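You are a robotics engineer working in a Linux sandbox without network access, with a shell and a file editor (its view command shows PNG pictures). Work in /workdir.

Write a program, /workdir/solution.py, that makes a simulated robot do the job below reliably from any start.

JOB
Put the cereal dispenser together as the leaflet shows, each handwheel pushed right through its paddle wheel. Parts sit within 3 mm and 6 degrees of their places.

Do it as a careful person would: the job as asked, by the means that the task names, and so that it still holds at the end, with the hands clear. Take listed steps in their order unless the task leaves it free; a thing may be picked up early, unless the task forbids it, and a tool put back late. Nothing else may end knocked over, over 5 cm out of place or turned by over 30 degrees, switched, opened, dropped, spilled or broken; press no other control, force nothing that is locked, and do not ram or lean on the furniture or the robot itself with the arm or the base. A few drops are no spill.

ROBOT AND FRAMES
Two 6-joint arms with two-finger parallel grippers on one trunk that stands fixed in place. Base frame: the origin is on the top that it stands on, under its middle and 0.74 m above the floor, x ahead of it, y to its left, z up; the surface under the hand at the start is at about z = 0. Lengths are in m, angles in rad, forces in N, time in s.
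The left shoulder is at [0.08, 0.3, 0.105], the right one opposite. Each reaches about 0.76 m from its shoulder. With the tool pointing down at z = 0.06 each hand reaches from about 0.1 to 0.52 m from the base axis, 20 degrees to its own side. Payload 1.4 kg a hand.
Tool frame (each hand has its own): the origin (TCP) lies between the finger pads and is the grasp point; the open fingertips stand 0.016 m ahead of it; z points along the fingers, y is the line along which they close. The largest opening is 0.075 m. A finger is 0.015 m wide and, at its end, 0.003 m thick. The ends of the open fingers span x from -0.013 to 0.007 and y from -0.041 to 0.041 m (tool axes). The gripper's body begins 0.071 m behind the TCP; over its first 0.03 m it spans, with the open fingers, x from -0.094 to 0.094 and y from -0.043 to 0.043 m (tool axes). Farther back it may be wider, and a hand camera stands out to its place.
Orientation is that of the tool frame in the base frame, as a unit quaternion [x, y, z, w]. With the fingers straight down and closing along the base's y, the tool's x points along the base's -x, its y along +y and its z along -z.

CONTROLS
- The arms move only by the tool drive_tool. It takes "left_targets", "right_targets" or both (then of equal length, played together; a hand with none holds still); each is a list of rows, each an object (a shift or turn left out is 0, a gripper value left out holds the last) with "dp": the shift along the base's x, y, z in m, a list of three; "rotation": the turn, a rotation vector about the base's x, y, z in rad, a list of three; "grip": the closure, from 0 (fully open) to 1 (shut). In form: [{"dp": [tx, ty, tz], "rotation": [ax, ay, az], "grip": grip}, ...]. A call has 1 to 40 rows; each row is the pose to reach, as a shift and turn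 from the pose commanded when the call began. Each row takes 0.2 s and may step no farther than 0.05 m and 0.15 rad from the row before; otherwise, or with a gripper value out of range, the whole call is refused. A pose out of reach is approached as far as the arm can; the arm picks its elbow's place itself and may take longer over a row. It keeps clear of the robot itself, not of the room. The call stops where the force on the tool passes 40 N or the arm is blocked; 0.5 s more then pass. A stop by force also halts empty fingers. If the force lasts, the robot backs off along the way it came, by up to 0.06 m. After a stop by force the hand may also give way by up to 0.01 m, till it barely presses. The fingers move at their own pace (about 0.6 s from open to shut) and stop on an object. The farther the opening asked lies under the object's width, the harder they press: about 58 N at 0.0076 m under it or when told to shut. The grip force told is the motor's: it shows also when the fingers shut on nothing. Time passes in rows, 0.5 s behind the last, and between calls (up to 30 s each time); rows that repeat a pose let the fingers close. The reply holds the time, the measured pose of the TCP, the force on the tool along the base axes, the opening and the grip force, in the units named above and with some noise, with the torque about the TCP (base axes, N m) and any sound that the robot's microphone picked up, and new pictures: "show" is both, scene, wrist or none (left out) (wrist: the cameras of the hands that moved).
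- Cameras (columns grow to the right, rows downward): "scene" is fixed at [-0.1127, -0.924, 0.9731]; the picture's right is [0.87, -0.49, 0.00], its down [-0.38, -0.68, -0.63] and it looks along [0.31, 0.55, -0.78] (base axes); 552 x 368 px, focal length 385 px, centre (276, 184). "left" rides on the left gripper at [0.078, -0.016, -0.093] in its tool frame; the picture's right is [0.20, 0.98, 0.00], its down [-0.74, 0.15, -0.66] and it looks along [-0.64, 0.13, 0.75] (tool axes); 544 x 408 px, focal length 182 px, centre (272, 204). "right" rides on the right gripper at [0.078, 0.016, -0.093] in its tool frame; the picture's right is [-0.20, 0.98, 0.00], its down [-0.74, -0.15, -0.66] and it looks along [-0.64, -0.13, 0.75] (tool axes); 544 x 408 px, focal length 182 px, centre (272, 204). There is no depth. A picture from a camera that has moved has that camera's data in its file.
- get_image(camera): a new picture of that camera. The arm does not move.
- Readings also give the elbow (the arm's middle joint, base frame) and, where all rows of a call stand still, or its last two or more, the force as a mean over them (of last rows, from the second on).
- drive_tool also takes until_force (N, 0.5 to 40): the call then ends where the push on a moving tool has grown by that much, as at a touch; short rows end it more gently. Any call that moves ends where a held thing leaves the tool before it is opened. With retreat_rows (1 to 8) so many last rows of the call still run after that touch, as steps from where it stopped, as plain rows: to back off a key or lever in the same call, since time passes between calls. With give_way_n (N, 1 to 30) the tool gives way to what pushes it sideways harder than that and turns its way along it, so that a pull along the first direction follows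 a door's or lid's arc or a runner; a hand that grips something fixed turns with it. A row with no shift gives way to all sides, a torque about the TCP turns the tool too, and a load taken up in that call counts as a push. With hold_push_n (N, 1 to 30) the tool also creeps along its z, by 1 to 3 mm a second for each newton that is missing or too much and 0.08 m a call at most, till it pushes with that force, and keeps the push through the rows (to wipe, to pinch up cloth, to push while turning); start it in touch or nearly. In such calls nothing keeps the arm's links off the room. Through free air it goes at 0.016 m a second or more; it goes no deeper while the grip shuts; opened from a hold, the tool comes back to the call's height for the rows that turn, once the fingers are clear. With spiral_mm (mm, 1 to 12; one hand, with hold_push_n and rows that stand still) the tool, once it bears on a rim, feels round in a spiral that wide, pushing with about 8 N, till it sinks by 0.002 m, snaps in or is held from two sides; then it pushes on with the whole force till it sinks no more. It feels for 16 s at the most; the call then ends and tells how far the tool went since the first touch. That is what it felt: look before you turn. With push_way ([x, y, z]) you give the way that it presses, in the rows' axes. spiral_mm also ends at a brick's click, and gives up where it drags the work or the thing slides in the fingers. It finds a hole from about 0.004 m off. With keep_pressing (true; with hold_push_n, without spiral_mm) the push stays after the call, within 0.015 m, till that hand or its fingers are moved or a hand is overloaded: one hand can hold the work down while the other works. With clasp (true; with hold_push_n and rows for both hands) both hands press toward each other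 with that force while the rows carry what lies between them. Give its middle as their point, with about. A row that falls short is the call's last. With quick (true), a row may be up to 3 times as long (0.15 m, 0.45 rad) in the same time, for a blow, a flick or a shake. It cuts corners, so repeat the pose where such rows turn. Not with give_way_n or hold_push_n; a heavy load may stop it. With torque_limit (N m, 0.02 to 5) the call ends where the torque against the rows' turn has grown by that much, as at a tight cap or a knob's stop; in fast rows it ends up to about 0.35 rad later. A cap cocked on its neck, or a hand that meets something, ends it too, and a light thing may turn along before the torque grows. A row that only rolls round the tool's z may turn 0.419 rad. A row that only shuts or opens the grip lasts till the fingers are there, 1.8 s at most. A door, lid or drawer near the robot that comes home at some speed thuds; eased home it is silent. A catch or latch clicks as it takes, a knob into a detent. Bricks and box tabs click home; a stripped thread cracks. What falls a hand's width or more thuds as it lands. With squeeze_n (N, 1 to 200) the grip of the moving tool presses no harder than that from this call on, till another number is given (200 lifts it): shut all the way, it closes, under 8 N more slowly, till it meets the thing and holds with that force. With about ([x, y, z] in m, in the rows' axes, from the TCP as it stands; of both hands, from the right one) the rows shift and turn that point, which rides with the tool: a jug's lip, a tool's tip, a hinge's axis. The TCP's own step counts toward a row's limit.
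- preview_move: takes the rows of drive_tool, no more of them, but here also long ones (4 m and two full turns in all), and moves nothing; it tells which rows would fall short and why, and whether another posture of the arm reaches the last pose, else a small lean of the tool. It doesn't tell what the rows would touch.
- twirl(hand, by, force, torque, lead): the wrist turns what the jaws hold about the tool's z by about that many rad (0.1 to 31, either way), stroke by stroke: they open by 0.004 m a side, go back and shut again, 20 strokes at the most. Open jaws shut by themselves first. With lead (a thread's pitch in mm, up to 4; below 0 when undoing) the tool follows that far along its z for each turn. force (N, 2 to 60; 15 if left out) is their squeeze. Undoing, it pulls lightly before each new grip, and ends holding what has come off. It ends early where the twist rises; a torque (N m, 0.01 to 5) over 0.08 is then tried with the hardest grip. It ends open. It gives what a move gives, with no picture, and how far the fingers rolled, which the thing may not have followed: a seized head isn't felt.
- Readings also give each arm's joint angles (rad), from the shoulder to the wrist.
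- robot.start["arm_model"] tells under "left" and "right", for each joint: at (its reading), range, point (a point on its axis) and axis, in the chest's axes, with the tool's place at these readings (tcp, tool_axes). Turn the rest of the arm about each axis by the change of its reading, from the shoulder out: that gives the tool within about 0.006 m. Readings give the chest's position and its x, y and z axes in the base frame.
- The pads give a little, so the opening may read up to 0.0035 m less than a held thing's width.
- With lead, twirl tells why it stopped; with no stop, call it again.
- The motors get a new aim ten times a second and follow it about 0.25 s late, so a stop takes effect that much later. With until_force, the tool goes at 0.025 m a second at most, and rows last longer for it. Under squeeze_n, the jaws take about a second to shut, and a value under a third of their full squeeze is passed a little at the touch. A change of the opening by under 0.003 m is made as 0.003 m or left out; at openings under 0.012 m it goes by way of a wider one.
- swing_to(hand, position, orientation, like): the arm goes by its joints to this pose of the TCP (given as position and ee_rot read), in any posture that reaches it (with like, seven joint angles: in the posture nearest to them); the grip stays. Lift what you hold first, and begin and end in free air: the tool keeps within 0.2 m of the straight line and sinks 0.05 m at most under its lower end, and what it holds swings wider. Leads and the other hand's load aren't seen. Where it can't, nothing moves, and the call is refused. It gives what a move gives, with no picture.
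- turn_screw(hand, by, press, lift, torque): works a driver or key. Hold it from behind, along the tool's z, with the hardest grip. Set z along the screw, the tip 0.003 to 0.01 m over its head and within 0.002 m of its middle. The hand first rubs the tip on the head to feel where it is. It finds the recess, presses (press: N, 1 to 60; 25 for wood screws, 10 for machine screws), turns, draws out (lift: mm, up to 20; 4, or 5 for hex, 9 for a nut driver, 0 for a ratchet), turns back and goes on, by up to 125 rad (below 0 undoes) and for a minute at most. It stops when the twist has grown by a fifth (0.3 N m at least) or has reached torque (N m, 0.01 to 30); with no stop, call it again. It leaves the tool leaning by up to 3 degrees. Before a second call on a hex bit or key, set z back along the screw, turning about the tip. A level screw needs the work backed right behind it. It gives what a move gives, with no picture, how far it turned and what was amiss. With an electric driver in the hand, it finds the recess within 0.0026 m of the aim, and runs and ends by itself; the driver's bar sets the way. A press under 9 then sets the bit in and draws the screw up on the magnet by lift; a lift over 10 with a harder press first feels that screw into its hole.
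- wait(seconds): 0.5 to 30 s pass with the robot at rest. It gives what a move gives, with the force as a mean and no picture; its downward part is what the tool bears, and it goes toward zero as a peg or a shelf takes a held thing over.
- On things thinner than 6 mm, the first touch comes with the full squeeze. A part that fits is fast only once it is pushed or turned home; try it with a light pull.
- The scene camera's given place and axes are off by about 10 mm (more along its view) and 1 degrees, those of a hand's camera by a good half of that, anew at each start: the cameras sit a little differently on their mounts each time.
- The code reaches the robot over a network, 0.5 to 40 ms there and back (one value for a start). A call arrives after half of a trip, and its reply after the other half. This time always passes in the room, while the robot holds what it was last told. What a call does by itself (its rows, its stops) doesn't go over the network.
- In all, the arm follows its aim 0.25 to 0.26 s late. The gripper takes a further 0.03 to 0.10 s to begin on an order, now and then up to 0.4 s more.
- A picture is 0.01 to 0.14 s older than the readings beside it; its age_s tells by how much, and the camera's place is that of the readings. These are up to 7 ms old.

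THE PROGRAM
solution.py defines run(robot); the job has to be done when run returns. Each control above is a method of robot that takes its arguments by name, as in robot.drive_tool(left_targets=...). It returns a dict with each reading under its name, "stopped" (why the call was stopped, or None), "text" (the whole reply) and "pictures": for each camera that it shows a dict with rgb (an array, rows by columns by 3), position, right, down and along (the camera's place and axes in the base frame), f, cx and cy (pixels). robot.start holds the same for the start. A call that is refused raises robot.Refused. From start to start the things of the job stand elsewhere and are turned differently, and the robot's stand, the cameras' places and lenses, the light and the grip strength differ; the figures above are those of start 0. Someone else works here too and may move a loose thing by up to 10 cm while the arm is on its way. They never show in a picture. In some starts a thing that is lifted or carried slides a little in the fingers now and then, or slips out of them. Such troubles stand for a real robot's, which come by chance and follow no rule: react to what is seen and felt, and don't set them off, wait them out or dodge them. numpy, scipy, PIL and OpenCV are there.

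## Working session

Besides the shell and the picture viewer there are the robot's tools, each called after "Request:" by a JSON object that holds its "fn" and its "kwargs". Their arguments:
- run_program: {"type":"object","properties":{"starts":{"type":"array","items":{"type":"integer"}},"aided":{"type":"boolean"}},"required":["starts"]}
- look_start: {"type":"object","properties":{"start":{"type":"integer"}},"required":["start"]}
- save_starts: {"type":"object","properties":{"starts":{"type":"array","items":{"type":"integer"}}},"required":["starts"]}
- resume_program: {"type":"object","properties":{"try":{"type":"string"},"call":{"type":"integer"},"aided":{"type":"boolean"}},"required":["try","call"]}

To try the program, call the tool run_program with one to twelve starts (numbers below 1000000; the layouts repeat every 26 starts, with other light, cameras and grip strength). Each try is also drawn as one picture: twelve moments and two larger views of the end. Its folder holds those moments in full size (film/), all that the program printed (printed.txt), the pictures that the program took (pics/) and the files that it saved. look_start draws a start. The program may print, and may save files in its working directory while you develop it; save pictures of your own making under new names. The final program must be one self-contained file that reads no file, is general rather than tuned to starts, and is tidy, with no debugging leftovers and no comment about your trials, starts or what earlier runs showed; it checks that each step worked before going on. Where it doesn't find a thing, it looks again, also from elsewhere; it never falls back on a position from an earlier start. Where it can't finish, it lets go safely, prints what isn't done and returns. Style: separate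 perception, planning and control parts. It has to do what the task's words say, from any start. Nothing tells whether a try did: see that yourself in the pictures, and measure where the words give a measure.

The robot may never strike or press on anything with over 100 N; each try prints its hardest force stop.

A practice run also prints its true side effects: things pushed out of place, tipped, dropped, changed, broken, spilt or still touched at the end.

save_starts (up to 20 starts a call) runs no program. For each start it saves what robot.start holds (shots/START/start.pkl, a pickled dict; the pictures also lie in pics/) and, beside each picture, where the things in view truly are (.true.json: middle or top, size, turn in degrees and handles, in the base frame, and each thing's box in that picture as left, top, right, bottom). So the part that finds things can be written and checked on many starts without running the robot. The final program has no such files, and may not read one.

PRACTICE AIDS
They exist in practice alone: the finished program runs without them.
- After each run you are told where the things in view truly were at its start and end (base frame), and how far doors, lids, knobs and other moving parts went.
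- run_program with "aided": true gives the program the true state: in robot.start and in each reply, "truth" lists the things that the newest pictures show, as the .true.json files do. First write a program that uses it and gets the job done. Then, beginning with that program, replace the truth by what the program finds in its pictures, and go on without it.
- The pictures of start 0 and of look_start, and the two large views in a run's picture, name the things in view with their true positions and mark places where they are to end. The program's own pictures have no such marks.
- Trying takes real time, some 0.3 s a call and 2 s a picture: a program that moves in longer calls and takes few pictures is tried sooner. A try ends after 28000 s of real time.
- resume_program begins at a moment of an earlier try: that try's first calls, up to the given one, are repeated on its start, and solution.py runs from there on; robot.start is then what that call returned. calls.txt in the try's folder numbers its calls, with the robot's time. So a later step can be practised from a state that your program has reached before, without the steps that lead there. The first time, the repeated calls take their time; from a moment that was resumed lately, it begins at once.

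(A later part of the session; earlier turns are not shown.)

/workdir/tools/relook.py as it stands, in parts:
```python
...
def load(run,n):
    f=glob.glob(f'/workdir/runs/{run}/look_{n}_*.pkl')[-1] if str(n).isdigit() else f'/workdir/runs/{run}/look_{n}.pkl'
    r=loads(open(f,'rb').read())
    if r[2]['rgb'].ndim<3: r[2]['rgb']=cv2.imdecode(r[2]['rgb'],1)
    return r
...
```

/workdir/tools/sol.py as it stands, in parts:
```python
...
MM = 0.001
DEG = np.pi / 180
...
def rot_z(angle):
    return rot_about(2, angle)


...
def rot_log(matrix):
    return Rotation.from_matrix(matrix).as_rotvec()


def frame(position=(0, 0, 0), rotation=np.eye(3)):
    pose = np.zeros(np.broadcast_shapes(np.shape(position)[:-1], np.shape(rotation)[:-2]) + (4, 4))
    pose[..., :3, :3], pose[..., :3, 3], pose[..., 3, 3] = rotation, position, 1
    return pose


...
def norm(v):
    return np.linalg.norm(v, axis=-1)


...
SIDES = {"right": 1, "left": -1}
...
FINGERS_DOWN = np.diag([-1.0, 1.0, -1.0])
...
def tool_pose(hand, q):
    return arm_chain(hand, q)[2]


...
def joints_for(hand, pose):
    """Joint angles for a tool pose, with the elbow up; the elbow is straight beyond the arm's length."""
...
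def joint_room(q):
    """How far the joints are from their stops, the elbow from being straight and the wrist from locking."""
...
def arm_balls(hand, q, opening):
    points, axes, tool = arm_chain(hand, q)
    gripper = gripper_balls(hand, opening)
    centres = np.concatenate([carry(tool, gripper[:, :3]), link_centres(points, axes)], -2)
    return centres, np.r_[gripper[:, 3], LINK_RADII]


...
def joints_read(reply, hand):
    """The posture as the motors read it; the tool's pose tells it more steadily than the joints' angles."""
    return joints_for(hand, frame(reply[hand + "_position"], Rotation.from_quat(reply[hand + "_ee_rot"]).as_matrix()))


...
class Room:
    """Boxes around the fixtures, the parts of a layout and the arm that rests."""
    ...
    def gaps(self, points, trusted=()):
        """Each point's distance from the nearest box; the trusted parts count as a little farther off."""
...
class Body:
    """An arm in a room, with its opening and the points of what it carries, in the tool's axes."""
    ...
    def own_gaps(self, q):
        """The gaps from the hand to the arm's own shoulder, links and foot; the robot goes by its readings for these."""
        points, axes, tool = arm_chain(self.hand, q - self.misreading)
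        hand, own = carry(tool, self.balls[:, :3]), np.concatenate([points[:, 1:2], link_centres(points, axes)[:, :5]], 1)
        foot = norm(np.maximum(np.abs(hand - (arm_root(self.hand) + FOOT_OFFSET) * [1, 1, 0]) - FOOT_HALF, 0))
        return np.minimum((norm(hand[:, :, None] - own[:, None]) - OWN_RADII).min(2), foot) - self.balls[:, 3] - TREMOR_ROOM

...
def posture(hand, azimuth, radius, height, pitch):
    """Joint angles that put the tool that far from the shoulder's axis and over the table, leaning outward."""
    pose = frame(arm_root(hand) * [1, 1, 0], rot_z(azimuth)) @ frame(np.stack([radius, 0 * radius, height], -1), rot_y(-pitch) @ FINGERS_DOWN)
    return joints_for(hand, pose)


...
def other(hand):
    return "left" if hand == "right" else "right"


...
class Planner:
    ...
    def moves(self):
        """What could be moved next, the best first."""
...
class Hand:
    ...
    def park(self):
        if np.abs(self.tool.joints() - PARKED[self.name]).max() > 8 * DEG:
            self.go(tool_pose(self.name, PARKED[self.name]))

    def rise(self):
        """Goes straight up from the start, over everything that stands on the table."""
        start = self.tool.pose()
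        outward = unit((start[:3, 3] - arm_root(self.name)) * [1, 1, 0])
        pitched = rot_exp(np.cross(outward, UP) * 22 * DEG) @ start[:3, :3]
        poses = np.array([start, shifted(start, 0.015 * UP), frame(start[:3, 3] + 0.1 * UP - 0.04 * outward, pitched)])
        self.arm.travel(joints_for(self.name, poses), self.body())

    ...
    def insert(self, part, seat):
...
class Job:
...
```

```bash
cd /workdir; export OMP_NUM_THREADS=1 OPENBLAS_NUM_THREADS=1; cat > /tmp/t.py <<'E'
import sys,pickle,glob,re; sys.path.insert(0,'/workdir/tools')
from sol import *
np.set_printoptions(precision=0,suppress=True,linewidth=200)
last=None
for run in ('058_start305','086_start383','092_start406'):
    f=open('/workdir/runs/%s/moves.pkl'%run,'rb')
    while True:
        try: n,kw,r=pickle.load(f)
        except EOFError: break
        if "meet the robot" in r['text']:
            h=list(kw)[0][:-8]; q=joints_read(r,h)
            if last is not None and np.abs(q-last).max()<4*DEG: continue
            last=q; c,rad=arm_balls(h,q,r[h+'_finger_gap'])
            g=Room({},[]).gaps(c)-rad; k=g.argmin()
            tool=types=None
            class T: hand=h; spare=None; misreading=staticmethod(lambda:np.zeros(6))
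            own=Body(T,Room({},[]),r[h+'_finger_gap']).own_gaps(q[None]).min()
            oc,orad=arm_balls('left' if h=='right' else 'right',joints_read(r,other(h)),0.05)
            print(run[-3:],n,h,q/DEG,'gap %.0f ball %d/%d'%(g[k]/MM,k,len(g)),c[k]/MM,'own %.0f'%(own/MM),'other %.0f'%((norm(c[:,None]-oc)-rad[:,None]-orad).min()/MM))
E
python3 /tmp/t.py; python3 - <<'E'
import pickle
s=pickle.load(open('/workdir/shots/0/start.pkl','rb')); print(s.keys())
E
ls tools/*exp*.py; grep -l preview_move tools/* old/* 2>/dev/null | head
```

```text
305 377 right [ 56.   4. 142.  69. 110. -28.] gap 21 ball 13/54 [ 120. -184.   38.] own 3 other 348
305 543 left [ 76.  38.  70.  49.  65. -10.] gap 49 ball 14/54 [  83. -188.   70.] own 203 other 50
305 545 left [ 72.  45.  62.  51.  52. -12.] gap 42 ball 0/54 [ 137. -210.   38.] own 193 other 55
305 547 left [ 75.  41.  69.  47.  63. -12.] gap 27 ball 14/54 [  88. -194.   49.] own 208 other 50
305 549 left [ 72.  45.  62.  52.  52. -11.] gap 42 ball 0/54 [ 137. -205.   37.] own 190 other 57
305 551 left [ 75.  32.  85.  30.  60. -10.] gap 37 ball 14/54 [  84. -190.   58.] own 219 other 66
305 553 left [ 72.  45.  63.  51.  52. -10.] gap 42 ball 0/54 [ 137. -208.   38.] own 193 other 56
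305 555 left [ 74.  32.  86.  30.  60. -10.] gap 36 ball 14/54 [  89. -189.   57.] own 219 other 70
305 557 left [ 75.  24. 104.   6.  62.  -4.] gap 32 ball 14/54 [  84. -196.   55.] own 223 other 83
305 559 left [ 71.  45.  62.  51.  49. -12.] gap 44 ball 0/54 [ 138. -208.   39.] own 191 other 61
305 561 left [ 75.  40.  68.  49.  64. -12.] gap 38 ball 14/54 [  90. -188.   58.] own 202 other 53
305 563 left [ 74.  23. 100.  13.  61.  -5.] gap 48 ball 14/54 [  91. -188.   69.] own 218 other 89
305 565 left [ 73.  43.  65.  48.  52. -13.] gap 43 ball 0/54 [ 136. -211.   41.] own 204 other 55
305 567 left [ 73.  26. 103.   8.  58.  -4.] gap 28 ball 14/54 [  87. -190.   49.] own 219 other 90
305 569 left [ 76.  37.  71.  44.  65. -12.] gap 48 ball 14/54 [  89. -199.   70.] own 210 other 48
305 571 left [ 72.  46.  61.  54.  53. -13.] gap 41 ball 0/54 [ 137. -200.   35.] own 184 other 58
305 573 left [ 73.  26. 102.   8.  58.  -6.] gap 28 ball 14/54 [  88. -192.   49.] own 222 other 89
305 575 left [ 72.  45.  63.  51.  52. -10.] gap 41 ball 0/54 [ 136. -205.   37.] own 190 other 57
305 577 left [ 74.  26. 102.   8.  59.  -4.] gap 29 ball 14/54 [  86. -193.   51.] own 222 other 86
305 579 left [ 76.  36.  72.  43.  65. -11.] gap 48 ball 14/54 [  86. -199.   71.] own 211 other 47
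305 581 left [ 72.  46.  60.  55.  52. -12.] gap 41 ball 0/54 [ 137. -200.   34.] own 181 other 58
305 583 left [ 73.  26. 102.   8.  58.  -6.] gap 28 ball 14/54 [  88. -192.   49.] own 222 other 89
305 585 left [ 72.  45.  62.  51.  52. -11.] gap 43 ball 0/54 [ 136. -209.   40.] own 192 other 55
305 587 left [ 73.  26. 102.   8.  59.  -5.] gap 28 ball 14/54 [  89. -191.   50.] own 221 other 89
305 589 left [ 76.  37.  72.  43.  65. -11.] gap 47 ball 14/54 [  87. -198.   70.] own 211 other 49
305 591 left [75. 24. 97. 17. 61. -8.] gap 49 ball 14/54 [  81. -189.   71.] own 221 other 80
305 593 left [ 72.  45.  64.  51.  51. -12.] gap 42 ball 0/54 [ 137. -206.   36.] own 195 other 60
305 595 left [ 75.  40.  68.  48.  63. -12.] gap 38 ball 14/54 [  90. -192.   60.] own 206 other 52
305 597 left [ 74.  25. 103.   6.  61.  -4.] gap 31 ball 14/54 [  86. -195.   53.] own 224 other 85
305 599 left [ 72.  45.  62.  52.  51. -10.] gap 40 ball 0/54 [ 134. -206.   38.] own 189 other 56
305 601 left [ 73.  26. 102.   8.  58.  -5.] gap 28 ball 14/54 [  87. -191.   49.] own 221 other 89
305 603 left [ 72.  45.  62.  52.  52. -10.] gap 42 ball 0/54 [ 137. -207.   38.] own 190 other 56
305 605 left [ 73.  26. 102.   9.  59.  -4.] gap 29 ball 14/54 [  86. -190.   50.] own 220 other 88
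305 607 left [ 76.  37.  71.  44.  65. -12.] gap 48 ball 14/54 [  87. -199.   71.] own 210 other 48
305 609 left [ 72.  46.  61.  55.  53. -13.] gap 40 ball 0/54 [ 136. -200.   35.] own 184 other 58
305 611 left [ 73.  26. 102.   7.  58.  -6.] gap 28 ball 14/54 [  88. -192.   50.] own 222 other 89
305 613 left [ 72.  45.  62.  52.  52. -10.] gap 43 ball 0/54 [ 137. -206.   39.] own 190 other 57
305 615 left [ 73.  26. 102.   9.  59.  -5.] gap 29 ball 14/54 [  87. -192.   50.] own 221 other 87
305 617 left [ 76.  37.  72.  43.  65. -11.] gap 49 ball 14/54 [  85. -199.   72.] own 211 other 47
305 619 left [ 72.  46.  60.  55.  53. -12.] gap 40 ball 0/54 [ 136. -199.   33.] own 181 other 58
305 621 left [ 73.  26. 102.   8.  58.  -6.] gap 28 ball 14/54 [  89. -191.   49.] own 222 other 89
305 623 left [ 76.  37.  72.  42.  65. -11.] gap 49 ball 14/54 [  87. -202.   72.] own 212 other 47
305 625 left [ 74.  26. 100.  12.  60.  -7.] gap 32 ball 14/54 [  88. -190.   53.] own 221 other 85
305 627 left [ 72.  46.  61.  52.  51. -11.] gap 41 ball 0/54 [ 137. -207.   36.] own 188 other 58
305 629 left [ 73.  26. 102.   8.  58.  -4.] gap 29 ball 14/54 [  87. -192.   51.] own 221 other 88
305 631 left [ 72.  45.  63.  51.  52. -11.] gap 41 ball 0/54 [ 135. -206.   38.] own 191 other 57
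305 633 left [ 75.  40.  69.  47.  64. -11.] gap 35 ball 14/54 [  89. -192.   57.] own 208 other 52
305 635 left [ 75.  25. 102.   7.  61.  -6.] gap 32 ball 14/54 [  85. -196.   54.] own 225 other 83
305 637 left [ 72.  45.  63.  51.  52. -10.] gap 42 ball 0/54 [ 136. -206.   38.] own 190 other 57
305 639 left [ 73.  26. 102.   9.  58.  -4.] gap 29 ball 14/54 [  86. -191.   50.] own 220 other 88
305 641 left [ 72.  45.  62.  51.  52. -11.] gap 42 ball 0/54 [ 137. -206.   38.] own 190 other 57
305 643 left [ 73.  26. 102.   8.  59.  -4.] gap 28 ball 14/54 [  86. -191.   49.] own 221 other 88
383 370 left [ 90.  38.  76.  59.  82. -43.] gap 26 ball 48/54 [ 60.   7. 336.] own 198 other 44
406 152 right [74. 44. 61. 72. 69. 65.] gap 44 ball 1/54 [ 87. 190.  66.] own 182 other 81
406 156 right [ 86.  27.  91.  45. 102.  82.] gap 20 ball 0/54 [ 82. 185.  37.] own 211 other 59
406 160 right [75. 47. 54. 77. 75. 65.] gap 40 ball 1/54 [ 89. 190.  62.] own 176 other 77
406 164 right [ 87.  27.  90.  48. 101.  80.] gap 28 ball 0/54 [ 72. 175.  36.] own 209 other 59
406 170 right [  78.   36.   73.   69.   54. -108.] gap 40 ball 14/54 [ 87. 184.  59.] own 184 other 81
406 173 right [76. 50. 53. 77. 77. 64.] gap 17 ball 1/54 [ 95. 191.  38.] own 177 other 82
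406 178 right [  79.   39.   68.   72.   59. -106.] gap 28 ball 14/54 [ 92. 187.  48.] own 182 other 68
406 186 right [ 89.  28.  87.  49. 105.  77.] gap 24 ball 0/54 [ 64. 183.  41.] own 207 other 46
406 193 right [77. 38. 71. 63. 82. 68.] gap 34 ball 1/54 [ 98. 185.  54.] own 193 other 85
406 197 right [  81.   32.   79.   57.   68. -102.] gap 33 ball 14/54 [108. 198.  54.] own 199 other 64
406 200 right [74. 48. 64. 68. 67. 62.] gap 10 ball 1/54 [ 82. 189.  25.] own 187 other 97
406 202 right [74. 50. 59. 73. 70. 65.] gap 12 ball 1/54 [ 85. 186.  26.] own 181 other 91
dict_keys(['stopped', 'text', 't', 'left_position', 'left_ee_rot', 'left_contact_force', 'left_torque', 'left_finger_gap', 'left_grip_force', 'left_joint angles', 'left_elbow', 'right_position', 'right_ee_rot', 'right_contact_force', 'right_torque', 'right_finger_gap', 'right_grip_force', 'right_joint angles', 'right_elbow', 'chest position', 'chest axes', 'pictures', 'arm_model'])
tools/cap_exp.py
tools/drop_exp.py
tools/grid_exp.py
tools/kick_exp.py
tools/nest_exp.py
```

```bash
cd /workdir; cat > tools/body_exp.py <<'E'
import sys,pickle,re; sys.path.insert(0,'/workdir/tools')
from sol import *
def go(robot):
    job=Job(robot); out=[]; rng=np.random.default_rng(1)
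    for h in job.hands.values(): h.rise()
    for h in job.hands.values(): h.park()
    for name,h in job.hands.items():
        h.go(tool_pose(name,posture(name,(62 if name=='right' else -62)*DEG,np.array(0.36),np.array(0.22),10*DEG)),0.05)
        base=tool_pose(name,h.arm.aim); n=0; s=SIDES[name]
        while n<550:
            pos=np.array([rng.uniform(0.04,0.22),s*rng.uniform(0.0,0.24),rng.uniform(0.015,0.2)])
            R=rot_z(rng.uniform(-np.pi,np.pi))@Rotation.from_rotvec(rng.normal(size=3)*[0.35,0.35,0]).as_matrix()@FINGERS_DOWN
            pose=frame(pos,R); q=joints_for(name,pose)
            if joint_room(q)<0.06: continue
            n+=1; P=tool_pose(name,np.linspace(h.arm.aim,q,13)[1:])
            rows=[{"dp":(p[:3,3]-base[:3,3]).tolist(),"rotation":rot_log(p[:3,:3]@base[:3,:3].T).tolist()} for p in P]
            try: t=robot.preview_move(**{name+'_targets':rows})['text']
            except robot.Refused as e: t='refused '+str(e)
            out.append((name,h.arm.aim.copy(),q,job.world.tools[other(name)].q.copy(),t))
        h.park()
    pickle.dump(out,open('body.pkl','wb'))
    for o in out[:6]: print(o[-1][:300])
E
cat > solution.py <<'E'
exec(open('/workdir/tools/body_exp.py').read())
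def run(robot): go(robot)
E
```

```text
(no output)
```

Request:
{"fn": "run_program", "kwargs": {"starts": [406], "aided": true}}

```text
start 406: the program ran to its end; ended at 44 s after 1108 calls; force stops 0; side effects: none; picture: runs/093_start406/film.png
truly, at the start (base frame, m): dispenser stand middle [0.225, -0.295, 0.065], turned -86.0 degrees; crumb tray middle [0.225, -0.808, 0.01], turned 8.0 degrees; dispenser bridge middle [0.238, 0.2, 0.006], turned 3.0 degrees; dispenser chute middle [0.272, -0.103, 0.033], turned -92.0 degrees; paddle wheel middle [0.197, -0.038, 0.019], turned -80.0 degrees; orange handwheel middle [0.217, 0.062, 0.017], turned -90.0 degrees; cereal hopper middle [0.4, -0.1, 0.065], turned -113.0 degrees; orange hopper lid middle [0.371, 0.04, 0.016], turned -77.0 degrees; dispenser chute middle [0.141, -0.502, 0.033], turned -70.0 degrees; paddle wheel middle [0.234, -0.588, 0.019], turned -90.0 degrees; green handwheel middle [0.217, -0.662, 0.017], turned -90.0 degrees; cereal hopper middle [0.387, -0.436, 0.065], turned -87.0 degrees; green hopper lid middle [0.352, -0.657, 0.016], turned -81.0 degrees; dispenser leaflet middle [0.593, 0.032, 0.133], turned -92.0 degrees; card deck middle [0.585, 0.62, 0.01], turned -83.0 degrees
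truly, at the end (base frame, m): dispenser stand middle [0.225, -0.295, 0.065], turned -86.0 degrees; crumb tray middle [0.225, -0.808, 0.01], turned 8.0 degrees; dispenser bridge middle [0.238, 0.2, 0.006], turned 3.0 degrees; dispenser chute middle [0.272, -0.103, 0.033], turned -92.0 degrees; paddle wheel middle [0.197, -0.038, 0.019], turned -80.0 degrees; orange handwheel middle [0.217, 0.062, 0.017], turned -90.0 degrees; cereal hopper middle [0.4, -0.1, 0.065], turned -113.0 degrees; orange hopper lid middle [0.371, 0.04, 0.016], turned -77.0 degrees; paddle wheel middle [0.234, -0.588, 0.019], turned -90.0 degrees; green handwheel middle [0.217, -0.662, 0.017], turned -90.0 degrees; cereal hopper middle [0.387, -0.436, 0.065], turned -87.0 degrees; green hopper lid middle [0.352, -0.657, 0.016], turned -81.0 degrees
every row is in reach
every row is in reach
every row is in reach
every row is in reach
every row is in reach
every row is in reach
```

```bash
cd /workdir; ls; ls src tools; wc -l src/*; cat tools/body_exp.py
```

```text
old
pics
runs
shots
solution.py
src
start0
tools
view
src:
a_math.py
b_shape.py
c_arm.py
d_parts.py
e_fit.py
f_world.py
g_sight.py
j_room.py
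k_plan.py
m_control.py
n_handle.py
p_job.py

tools:
__pycache__
ba.py
bed.py
bias.py
body_exp.py
build.py
cap_exp.py
cast.py
cp.py
crop.py
dbg.py
dev.py
devs.py
devsol.py
dim.json
dims.py
drop_exp.py
dropsol.py
ed.py
endb.py
fing.py
grid_exp.py
hb2.py
hb3.py
hbias.py
hist.py
hstat.py
hw.py
hw2.py
hw3.py
hw4.py
hw5.py
hwa.py
hwb.py
hwc.py
hwd.py
hwe.py
hwf.py
hwg.py
hwp.py
hwt.py
ins.py
kick_exp.py
kin0.py
lay.py
lg
lib0.py
meas.py
models.py
mont.py
mv.py
mvs.py
nest_exp.py
plansim.py
raw.py
refine.py
refine2.py
rel.py
relook.py
replay.py
rs
sitemap.py
sm
sol.py
stepwise
stg.py
t1.py
t2.py
t271.py
tip2.py
tipsim.py
tr.py
trs.py
vfs.py
views.py
white.py
zoom.py
   128 src/a_math.py
    99 src/b_shape.py
   103 src/c_arm.py
   224 src/d_parts.py
   293 src/e_fit.py
   271 src/f_world.py
   292 src/g_sight.py
   184 src/j_room.py
   533 src/k_plan.py
   164 src/m_control.py
   307 src/n_handle.py
   231 src/p_job.py
  2829 total
import sys,pickle,re; sys.path.insert(0,'/workdir/tools')
from sol import *
def go(robot):
    job=Job(robot); out=[]; rng=np.random.default_rng(1)
    for h in job.hands.values(): h.rise()
    for h in job.hands.values(): h.park()
    for name,h in job.hands.items():
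        h.go(tool_pose(name,posture(name,(62 if name=='right' else -62)*DEG,np.array(0.36),np.array(0.22),10*DEG)),0.05)
        base=tool_pose(name,h.arm.aim); n=0; s=SIDES[name]
        while n<550:
            pos=np.array([rng.uniform(0.04,0.22),s*rng.uniform(0.0,0.24),rng.uniform(0.015,0.2)])
            R=rot_z(rng.uniform(-np.pi,np.pi))@Rotation.from_rotvec(rng.normal(size=3)*[0.35,0.35,0]).as_matrix()@FINGERS_DOWN
            pose=frame(pos,R); q=joints_for(name,pose)
            if joint_room(q)<0.06: continue
            n+=1; P=tool_pose(name,np.linspace(h.arm.aim,q,13)[1:])
            rows=[{"dp":(p[:3,3]-base[:3,3]).tolist(),"rotation":rot_log(p[:3,:3]@base[:3,:3].T).tolist()} for p in P]
            try: t=robot.preview_move(**{name+'_targets':rows})['text']
            except robot.Refused as e: t='refused '+str(e)
            out.append((name,h.arm.aim.copy(),q,job.world.tools[other(name)].q.copy(),t))
        h.park()
    pickle.dump(out,open('body.pkl','wb'))
    for o in out[:6]: print(o[-1][:300])
```

```bash
cd /workdir; cat src/c_arm.py src/j_room.py
```

```text
# ======================================================================================
# The arms' geometry
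# ======================================================================================

SIDES = {"right": 1, "left": -1}
LOWER = np.array([-2.583, -1.535, 0.035, -1.535, 0.035, -2.059])
UPPER = np.array([3.019, 2.059, 3.054, 1.535, 3.106, 2.059])
UPPER_ARM, FOREARM, WRIST_DROP = 0.264, np.array([0.245, 0.0, 0.06]), 0.074
WRIST_TO_TOOL = np.array([-0.044, 0.0, -0.1662])
FINGERS_DOWN = np.diag([-1.0, 1.0, -1.0])
WIDEST = 0.075

FINGER_BALLS = np.array([  # x, distance outside the pad, z, radius
    (3.5, 1.5, 13.5, 2.5), (-3, 1.5, 13.5, 2.5), (-9, 2, 8, 3), (3, 2.5, 3, 3.5), (-16, 3, -2, 4),
    (1, 4.5, -12, 5.5), (-25, 4.5, -12, 5.5), (-2, 8, -29, 9), (-21, 8, -29, 9), (-40, 8, -31, 9),
    (-6, 12, -54, 13), (-32, 12, -54, 13), (-58, 12, -56, 13), (-82, 12, -67, 13)]) * MM
BODY_BALLS = np.array(  # x, y toward the camera's side, z, radius
    [(x, y, -84, 16) for x in (-8, -44, -80) for y in (-33, 0, 33)]
    + [(-44, 0, -115, 33), (-44, 0, -145, 33), (5, 5, -121, 11), (32, 9, -116, 11), (58, 13, -110, 11),
       (87, 17, -103, 22)]) * MM
LINK_RADII = np.array([38, 36, 36, 44, 36, 34, 34, 34, 38, 40, 36]) * MM
FINGER_COUNT = 2 * len(FINGER_BALLS)


def arm_root(hand):
    return np.array([0.06, -0.3 * SIDES[hand], 0.105])


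def arm_chain(hand, q):
    """A point on each joint's axis, the axes, and the tool's pose."""
    s, q = SIDES[hand], np.moveaxis(q, -1, 0)
    turn = rot_z(s * q[0])
    shoulder = arm_root(hand) + 0.02 * turn[..., 0]
    elbow = shoulder + UPPER_ARM * (turn @ rot_y(q[1]))[..., 2]
    wrist = elbow + turn @ rot_y(q[1] + q[2] - np.pi / 2) @ FOREARM
    pitched = turn @ rot_y(q[1] + q[2] + q[3] - np.pi)
    knuckle = wrist - WRIST_DROP * pitched[..., 2]
    rolled = pitched @ rot_x(-s * (q[4] - np.pi / 2)) @ rot_z(-s * q[5])
    points = np.stack([shoulder - 0.02 * turn[..., 0], shoulder, elbow, wrist, knuckle, knuckle], -2)
    axes = np.stack([s * turn[..., 2]] + 3 * [turn[..., 1]] + [-s * pitched[..., 0], -s * rolled[..., 2]], -2)
    return points, axes, frame(knuckle + rolled @ WRIST_TO_TOOL, rolled @ FINGERS_DOWN)


def tool_pose(hand, q):
    return arm_chain(hand, q)[2]


def jacobian(hand, q, pose):
    """The twist of a pose that rides on the tool, in its own axes, for a turn of each joint."""
    points, axes, _ = arm_chain(hand, q)
    return np.r_[(np.cross(axes, pose[:3, 3] - points) @ pose[:3, :3]).T, (axes @ pose[:3, :3]).T]


def joints_for(hand, pose):
    """Joint angles for a tool pose, with the elbow up; the elbow is straight beyond the arm's length."""
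    s, rolled = SIDES[hand], pose[..., :3, :3] @ FINGERS_DOWN
    x, y, z = np.moveaxis(pose[..., :3, 3] - rolled @ WRIST_TO_TOOL - arm_root(hand), -1, 0)
    heading = np.arctan2(y, x)
    local = rot_z(-heading) @ rolled
    lean = np.arcsin(np.clip(-local[..., 1, 2], -1, 1))
    pitch, roll = np.arctan2(local[..., 0, 2], local[..., 2, 2]), np.arctan2(local[..., 1, 0], local[..., 1, 1])
    out, up = np.hypot(x, y) - 0.02 + WRIST_DROP * np.sin(pitch), z + WRIST_DROP * np.cos(pitch)
    forearm = norm(FOREARM)
    cosine = np.clip((out ** 2 + up ** 2 - UPPER_ARM ** 2 - forearm ** 2) / (2 * UPPER_ARM * forearm), -1, 1)
    bend = np.arccos(cosine)
    shoulder = np.arctan2(out, up) - np.arctan2(forearm * np.sin(bend), UPPER_ARM + forearm * cosine)
    elbow = bend + np.arctan2(FOREARM[2], FOREARM[0])
    return np.stack([s * heading, shoulder, elbow, pitch + np.pi - shoulder - elbow, np.pi / 2 - s * lean, -s * roll], -1)


def joint_room(q):
    """How far the joints are from their stops, the elbow from being straight and the wrist from locking."""
    stops = np.minimum(q - LOWER, UPPER - q).min(-1)
    forearm = q[..., 1] + q[..., 2]
    knuckle = (0.02 + UPPER_ARM * np.sin(q[..., 1]) + FOREARM[0] * np.sin(forearm) - FOREARM[2] * np.cos(forearm)
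               + WRIST_DROP * np.sin(forearm + q[..., 3]))
    return np.min([stops, (q[..., 2] - 0.72) / 2, (1.2 - np.abs(q[..., 4] - np.pi / 2)) / 2, 3.5 * (knuckle - 0.04)], 0)


def gripper_balls(hand, opening):
    """Balls (x, y, z, radius) that fill the fingers, then the gripper's body and camera."""
    finger = FINGER_BALLS + [0, opening / 2, 0, 0]
    return np.concatenate([finger, finger * [1, -1, 1, 1], BODY_BALLS * [1, SIDES[hand], 1, 1]])


def link_centres(points, axes):
    """Centres of the balls that fill the upper arm, the forearm and the wrist."""
    shoulder, elbow, wrist, knuckle = (points[..., k, :] for k in (1, 2, 3, 4))
    across = unit(np.cross(wrist - elbow, axes[..., 2, :]))
    crook = elbow + 0.23 * (wrist - elbow) + 0.055 * across
    ahead = np.cross(axes[..., 3, :], unit(wrist - knuckle))
    centres = [shoulder + share * (elbow - shoulder) for share in (0.3, 0.53, 0.76, 1.0)]
    centres += [crook + share * (wrist - crook) for share in (0.0, 0.25, 0.5, 0.75, 1.0)]
    return np.stack(centres + [knuckle, knuckle + 0.06 * ahead], -2)


def arm_balls(hand, q, opening):
    points, axes, tool = arm_chain(hand, q)
    gripper = gripper_balls(hand, opening)
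    centres = np.concatenate([carry(tool, gripper[:, :3]), link_centres(points, axes)], -2)
    return centres, np.r_[gripper[:, 3], LINK_RADII]


# ======================================================================================
# Planning: keeping clear of the room
# ======================================================================================

FIXTURES = [(at(0, 0, 55), (48, 48, 55)), (at(-45, 0, 250), (45, 30, 150)),
            (at(60, 300, 10), (36, 100, 10)), (at(60, -300, 10), (36, 100, 10)),
            (at(470, 100, 0, rot_y(25 * DEG)) @ at(50, 0, 150), (50, 350, 150))]
FAR_ENOUGH, FINGER_TRUST, TREMOR_ROOM, OVERHEAD = 0.06, 6 * MM, 3 * MM, 0.165
FOOT_OFFSET, FOOT_HALF = np.array([0.007, 0, 0]), np.array([0.029, 0.109, 0.062])
OWN_RADII = np.r_[0.047, LINK_RADII[:5] - 4 * MM]
LEVERS = np.array([0.5, 0.5, 0.4, 0.3, 0.25, 0.15])


class Room:
    """Boxes around the fixtures, the parts of a layout and the arm that rests."""

    def __init__(self, layout, extras, fixed=True):
        boxes = [(pose, np.array(half) * MM, None) for pose, half in FIXTURES * fixed + extras]
        boxes += [(pose @ frame(centre), half, part) for part, pose in layout.items() for centre, half in part.kind.shape.boxes]
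        poses, self.halves, self.owners = (np.array(column) for column in zip(*boxes))
        self.centres, self.axes = poses[:, :3, 3], poses[:, :3, :3]
        self.reach = (np.abs(self.axes) @ self.halves[..., None])[..., 0] + FAR_ENOUGH

    def gaps(self, points, trusted=()):
        """Each point's distance from the nearest box; the trusted parts count as a little farther off."""
        flat = points.reshape(-1, 3)
        near = np.all((self.centres + self.reach > flat.min(0)) & (self.centres - self.reach < flat.max(0)), 1)
        axes = self.axes[near].transpose(2, 0, 1)
        local = axes.astype(np.float32) @ flat.T.astype(np.float32) - np.sum(axes * self.centres[near], 2, np.float32)[..., None]
        outside = np.maximum(np.abs(local) - self.halves[near].T[..., None].astype(np.float32), 0)
        distances = np.sqrt(np.sum(outside * outside, 0))
        distances[[owner in trusted for owner in self.owners[near]]] += FINGER_TRUST
        return distances.min(0, initial=1.0).reshape(points.shape[:-1])

    def floor_gaps(self, points, below=0.14, cell=4 * MM):
        """Each point's distance, as seen from above, from the boxes that begin below that height."""
        free = np.ones(np.ceil((TABLE_HIGH - TABLE_LOW) / cell).astype(int)[::-1], np.uint8)
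        signs = np.stack(np.meshgrid(*3 * [(-1, 1)]), -1).reshape(-1, 3)
        for centre, axes, half in zip(self.centres, self.axes, self.halves):
            corners = centre + signs * half @ axes.T
            if corners[:, 2].min() < below:
                cv2.fillConvexPoly(free, cv2.convexHull(np.round((corners[:, :2] - TABLE_LOW) / cell).astype(np.int32)), 0)
        gaps = cv2.distanceTransform(np.pad(free[1:-1, 1:-1], 1), cv2.DIST_L2, 5) * cell
        cells = np.clip(np.round((points[..., :2] - TABLE_LOW) / cell).astype(int), 0, np.array(free.shape[::-1]) - 1)
        return gaps[cells[..., 1], cells[..., 0]]


class Body:
    """An arm in a room, with its opening and the points of what it carries, in the tool's axes."""

    def __init__(self, tool, room, opening, load=np.zeros((0, 3))):
        self.hand, self.spare, self.room, self.laden = tool.hand, tool.spare, room, len(load) > 0
        self.misreading = tool.misreading()
        self.balls = np.concatenate([gripper_balls(tool.hand, opening), np.c_[load, np.full(len(load), 2 * MM)]])

    def own_gaps(self, q):
        """The gaps from the hand to the arm's own shoulder, links and foot; the robot goes by its readings for these."""
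        points, axes, tool = arm_chain(self.hand, q - self.misreading)
        hand, own = carry(tool, self.balls[:, :3]), np.concatenate([points[:, 1:2], link_centres(points, axes)[:, :5]], 1)
        foot = norm(np.maximum(np.abs(hand - (arm_root(self.hand) + FOOT_OFFSET) * [1, 1, 0]) - FOOT_HALF, 0))
        return np.minimum((norm(hand[:, :, None] - own[:, None]) - OWN_RADII).min(2), foot) - self.balls[:, 3] - TREMOR_ROOM

    def clearance(self, q, trusted=None):
        """The least gap to the room and to the arm itself. Fingers may come near the trusted parts and the table."""
        points, axes, tool = arm_chain(self.hand, q)
        hand, radii = carry(tool, self.balls[:, :3]), self.balls[:, 3]
        fingers, rest = hand[:, :FINGER_COUNT], hand[:, FINGER_COUNT:]
        credit = 0.0 if trusted is None else FINGER_TRUST
        gaps = [np.minimum(self.room.gaps(fingers, trusted or ()), fingers[..., 2] + credit) - radii[:FINGER_COUNT],
                np.minimum(self.room.gaps(rest), rest[..., 2]) - radii[FINGER_COUNT:],
                self.room.gaps(link_centres(points, axes)) - LINK_RADII, self.own_gaps(q)]
        return np.minimum(np.concatenate(gaps, 1).min(1), FAR_ENOUGH)


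def posture(hand, azimuth, radius, height, pitch):
    """Joint angles that put the tool that far from the shoulder's axis and over the table, leaning outward."""
    pose = frame(arm_root(hand) * [1, 1, 0], rot_z(azimuth)) @ frame(np.stack([radius, 0 * radius, height], -1), rot_y(-pitch) @ FINGERS_DOWN)
    return joints_for(hand, pose)


def arm_boxes(hand, q):
    """Boxes, as (pose, half sizes in millimetres), around an arm; the robot wants much room at its links."""
    points, axes, tool = arm_chain(hand, q)
    boxes = [(frame(centre), 3 * [radius / MM + 45 - 15 * (k < 3)]) for k, (centre, radius) in enumerate(zip(link_centres(points, axes), LINK_RADII))]
    return boxes + [(frame(arm_root(hand) - 0.03 * UP), (48, 48, 78)), (tool @ at(6, 0, -115), (103, 50, 50)),
                    (tool @ at(-30, 0, -26), (45, 50, 42))]


def between(start, end, spacing):
    shares = np.linspace(0, 1, int(np.abs(end - start) @ LEVERS / spacing) + 2)
    return start + shares[:, None] * (end - start)


def dense(path, spacing):
    return np.concatenate([between(a, b, spacing)[:-1] for a, b in zip(path, path[1:])] + [path[-1:]])


class Route:
    """Finds a way between two postures. An empty hand keeps over the height of all loose things where it can."""

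    def __init__(self, body, start, goal):
        self.body, self.ends, self.climb = body, np.array([start, goal]), 0.0
        self.end_gaps, self.end_tools = body.clearance(self.ends), tool_pose(body.hand, self.ends)

    def lay_nodes(self, random):
        """Postures near each end, and travelling postures in between."""
        body, tools = self.body, self.end_tools
        nearby = [shifted(tool, height * way) for tool in tools for way in (UP, -tool[:3, 2])
                  for height in (0.015, 0.03, 0.05, 0.08, 0.11)]
        for tool in tools:
            sizes = random.uniform(0.1, 1, (130, 1))
            shifts = sizes * (0.13 * UP + 0.05 * random.normal(size=(130, 3)))
            twists = Rotation.from_rotvec(sizes * 0.25 * random.normal(size=(130, 3))).as_matrix()
            nearby += list(frame(tool[:3, 3] + shifts, twists @ tool[:3, :3]))
        radius, height, pitch = np.meshgrid(np.arange(0.13, 0.42, 0.07), np.arange(0.07, 0.45, 0.06), np.arange(0, 61, 20) * DEG)
        levels = posture(body.hand, 0.0, radius.ravel(), height.ravel(), pitch.ravel())
        bends = random.uniform(0.1, 1, (100, 1, 1)) * 0.25 * random.normal(size=(100, 2, 6))
        nodes = [np.concatenate([joints_for(body.hand, np.array(nearby)), *(self.ends + bends)])]
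        groups = [-1 - np.arange(len(nodes[0]))]
        for heading in self.ends[:, 0]:
            for roll in self.ends[:, 5]:
                nodes.append(np.c_[np.full(len(levels), heading), levels[:, 1:5], np.full(len(levels), roll)])
                groups.append(np.arange(len(levels)))
        usable = body.spare(np.concatenate(nodes)) > 0.07
        self.nodes, self.groups = np.concatenate(nodes)[usable], np.concatenate(groups)[usable]

    def slack(self, q, margin):
        """The clearance beyond the margin, which shrinks toward the two ends."""
        travel = np.abs(q[:, None] - self.ends) @ LEVERS
        gaps = self.body.clearance(q) - np.minimum((self.end_gaps - 3 * MM + 0.06 * travel).min(1), margin)
        places, ends = tool_pose(self.body.hand, q)[:, :3, 3], self.end_tools[:, :3, 3]
        lowest = (ends[:, 2] - 0.05 + self.climb * norm(places[:, None, :2] - ends[:, :2])).min(1)
        return np.minimum(gaps, places[:, 2] - np.minimum(lowest, OVERHEAD))

    def is_straight(self, margin):
        return self.passable(*self.ends, margin)

    def passable(self, a, b, margin):
        q = between(a, b, 0.015)
        return all(len(part) == 0 or self.slack(part, margin).min() >= 0 for part in (q[2::4], q))

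    def search(self, margin, patience=120):
        clear = self.slack(self.nodes, margin) >= 0
        nodes, groups = np.concatenate([self.ends, self.nodes[clear]]), np.r_[-1000, -1001, self.groups[clear]]
        places = tool_pose(self.body.hand, nodes)[:, :3, 3]
        lengths = norm((nodes[:, None] - nodes) * LEVERS) + norm(places[:, None] - places)
        linked = (np.argsort(np.argsort(lengths, 1), 1) < 12) | (groups[:, None] == groups)
        lengths, checked = (lengths + 0.01) * (linked | linked.T), set()
        for _ in range(patience):
            before = dijkstra(csr_matrix(lengths), indices=1, return_predecessors=True)[1]
            if before[0] < 0:
                break
            path = [0]
            while path[-1] != 1:
                path.append(before[path[-1]])
            failed = [(a, b) for a, b in zip(path, path[1:])
                      if (a, b) not in checked and not self.passable(nodes[a], nodes[b], margin)]
            if not failed:
                return self.shortened(list(nodes[path]), margin)
            checked.update(zip(path, path[1:]))
            for a, b in failed:
                lengths[a, b] = lengths[b, a] = 0
        return None

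    def shortened(self, path, margin):
        for k in range(len(path) - 2):
            for skip in range(len(path) - 1, k + 1, -1):
                if self.passable(path[k], path[skip], margin):
                    del path[k + 1:skip]
                    break

    def find(self, rounds=4):
        """The way with the widest margin, or None. Each further round lays other nodes and asks for a little less."""
        random = np.random.default_rng(0)
        for least in np.linspace(0.006, 0.003, rounds):
            self.lay_nodes(random)
            for self.climb, margin in ((1.4, 0.028), (0.0, 0.028), (0.0, 0.018), (0.0, 0.01), (0.0, least))[self.body.laden:]:
                path = self.ends if self.is_straight(margin) else self.search(margin)
                if path is not None:
                    return path
        return None
```

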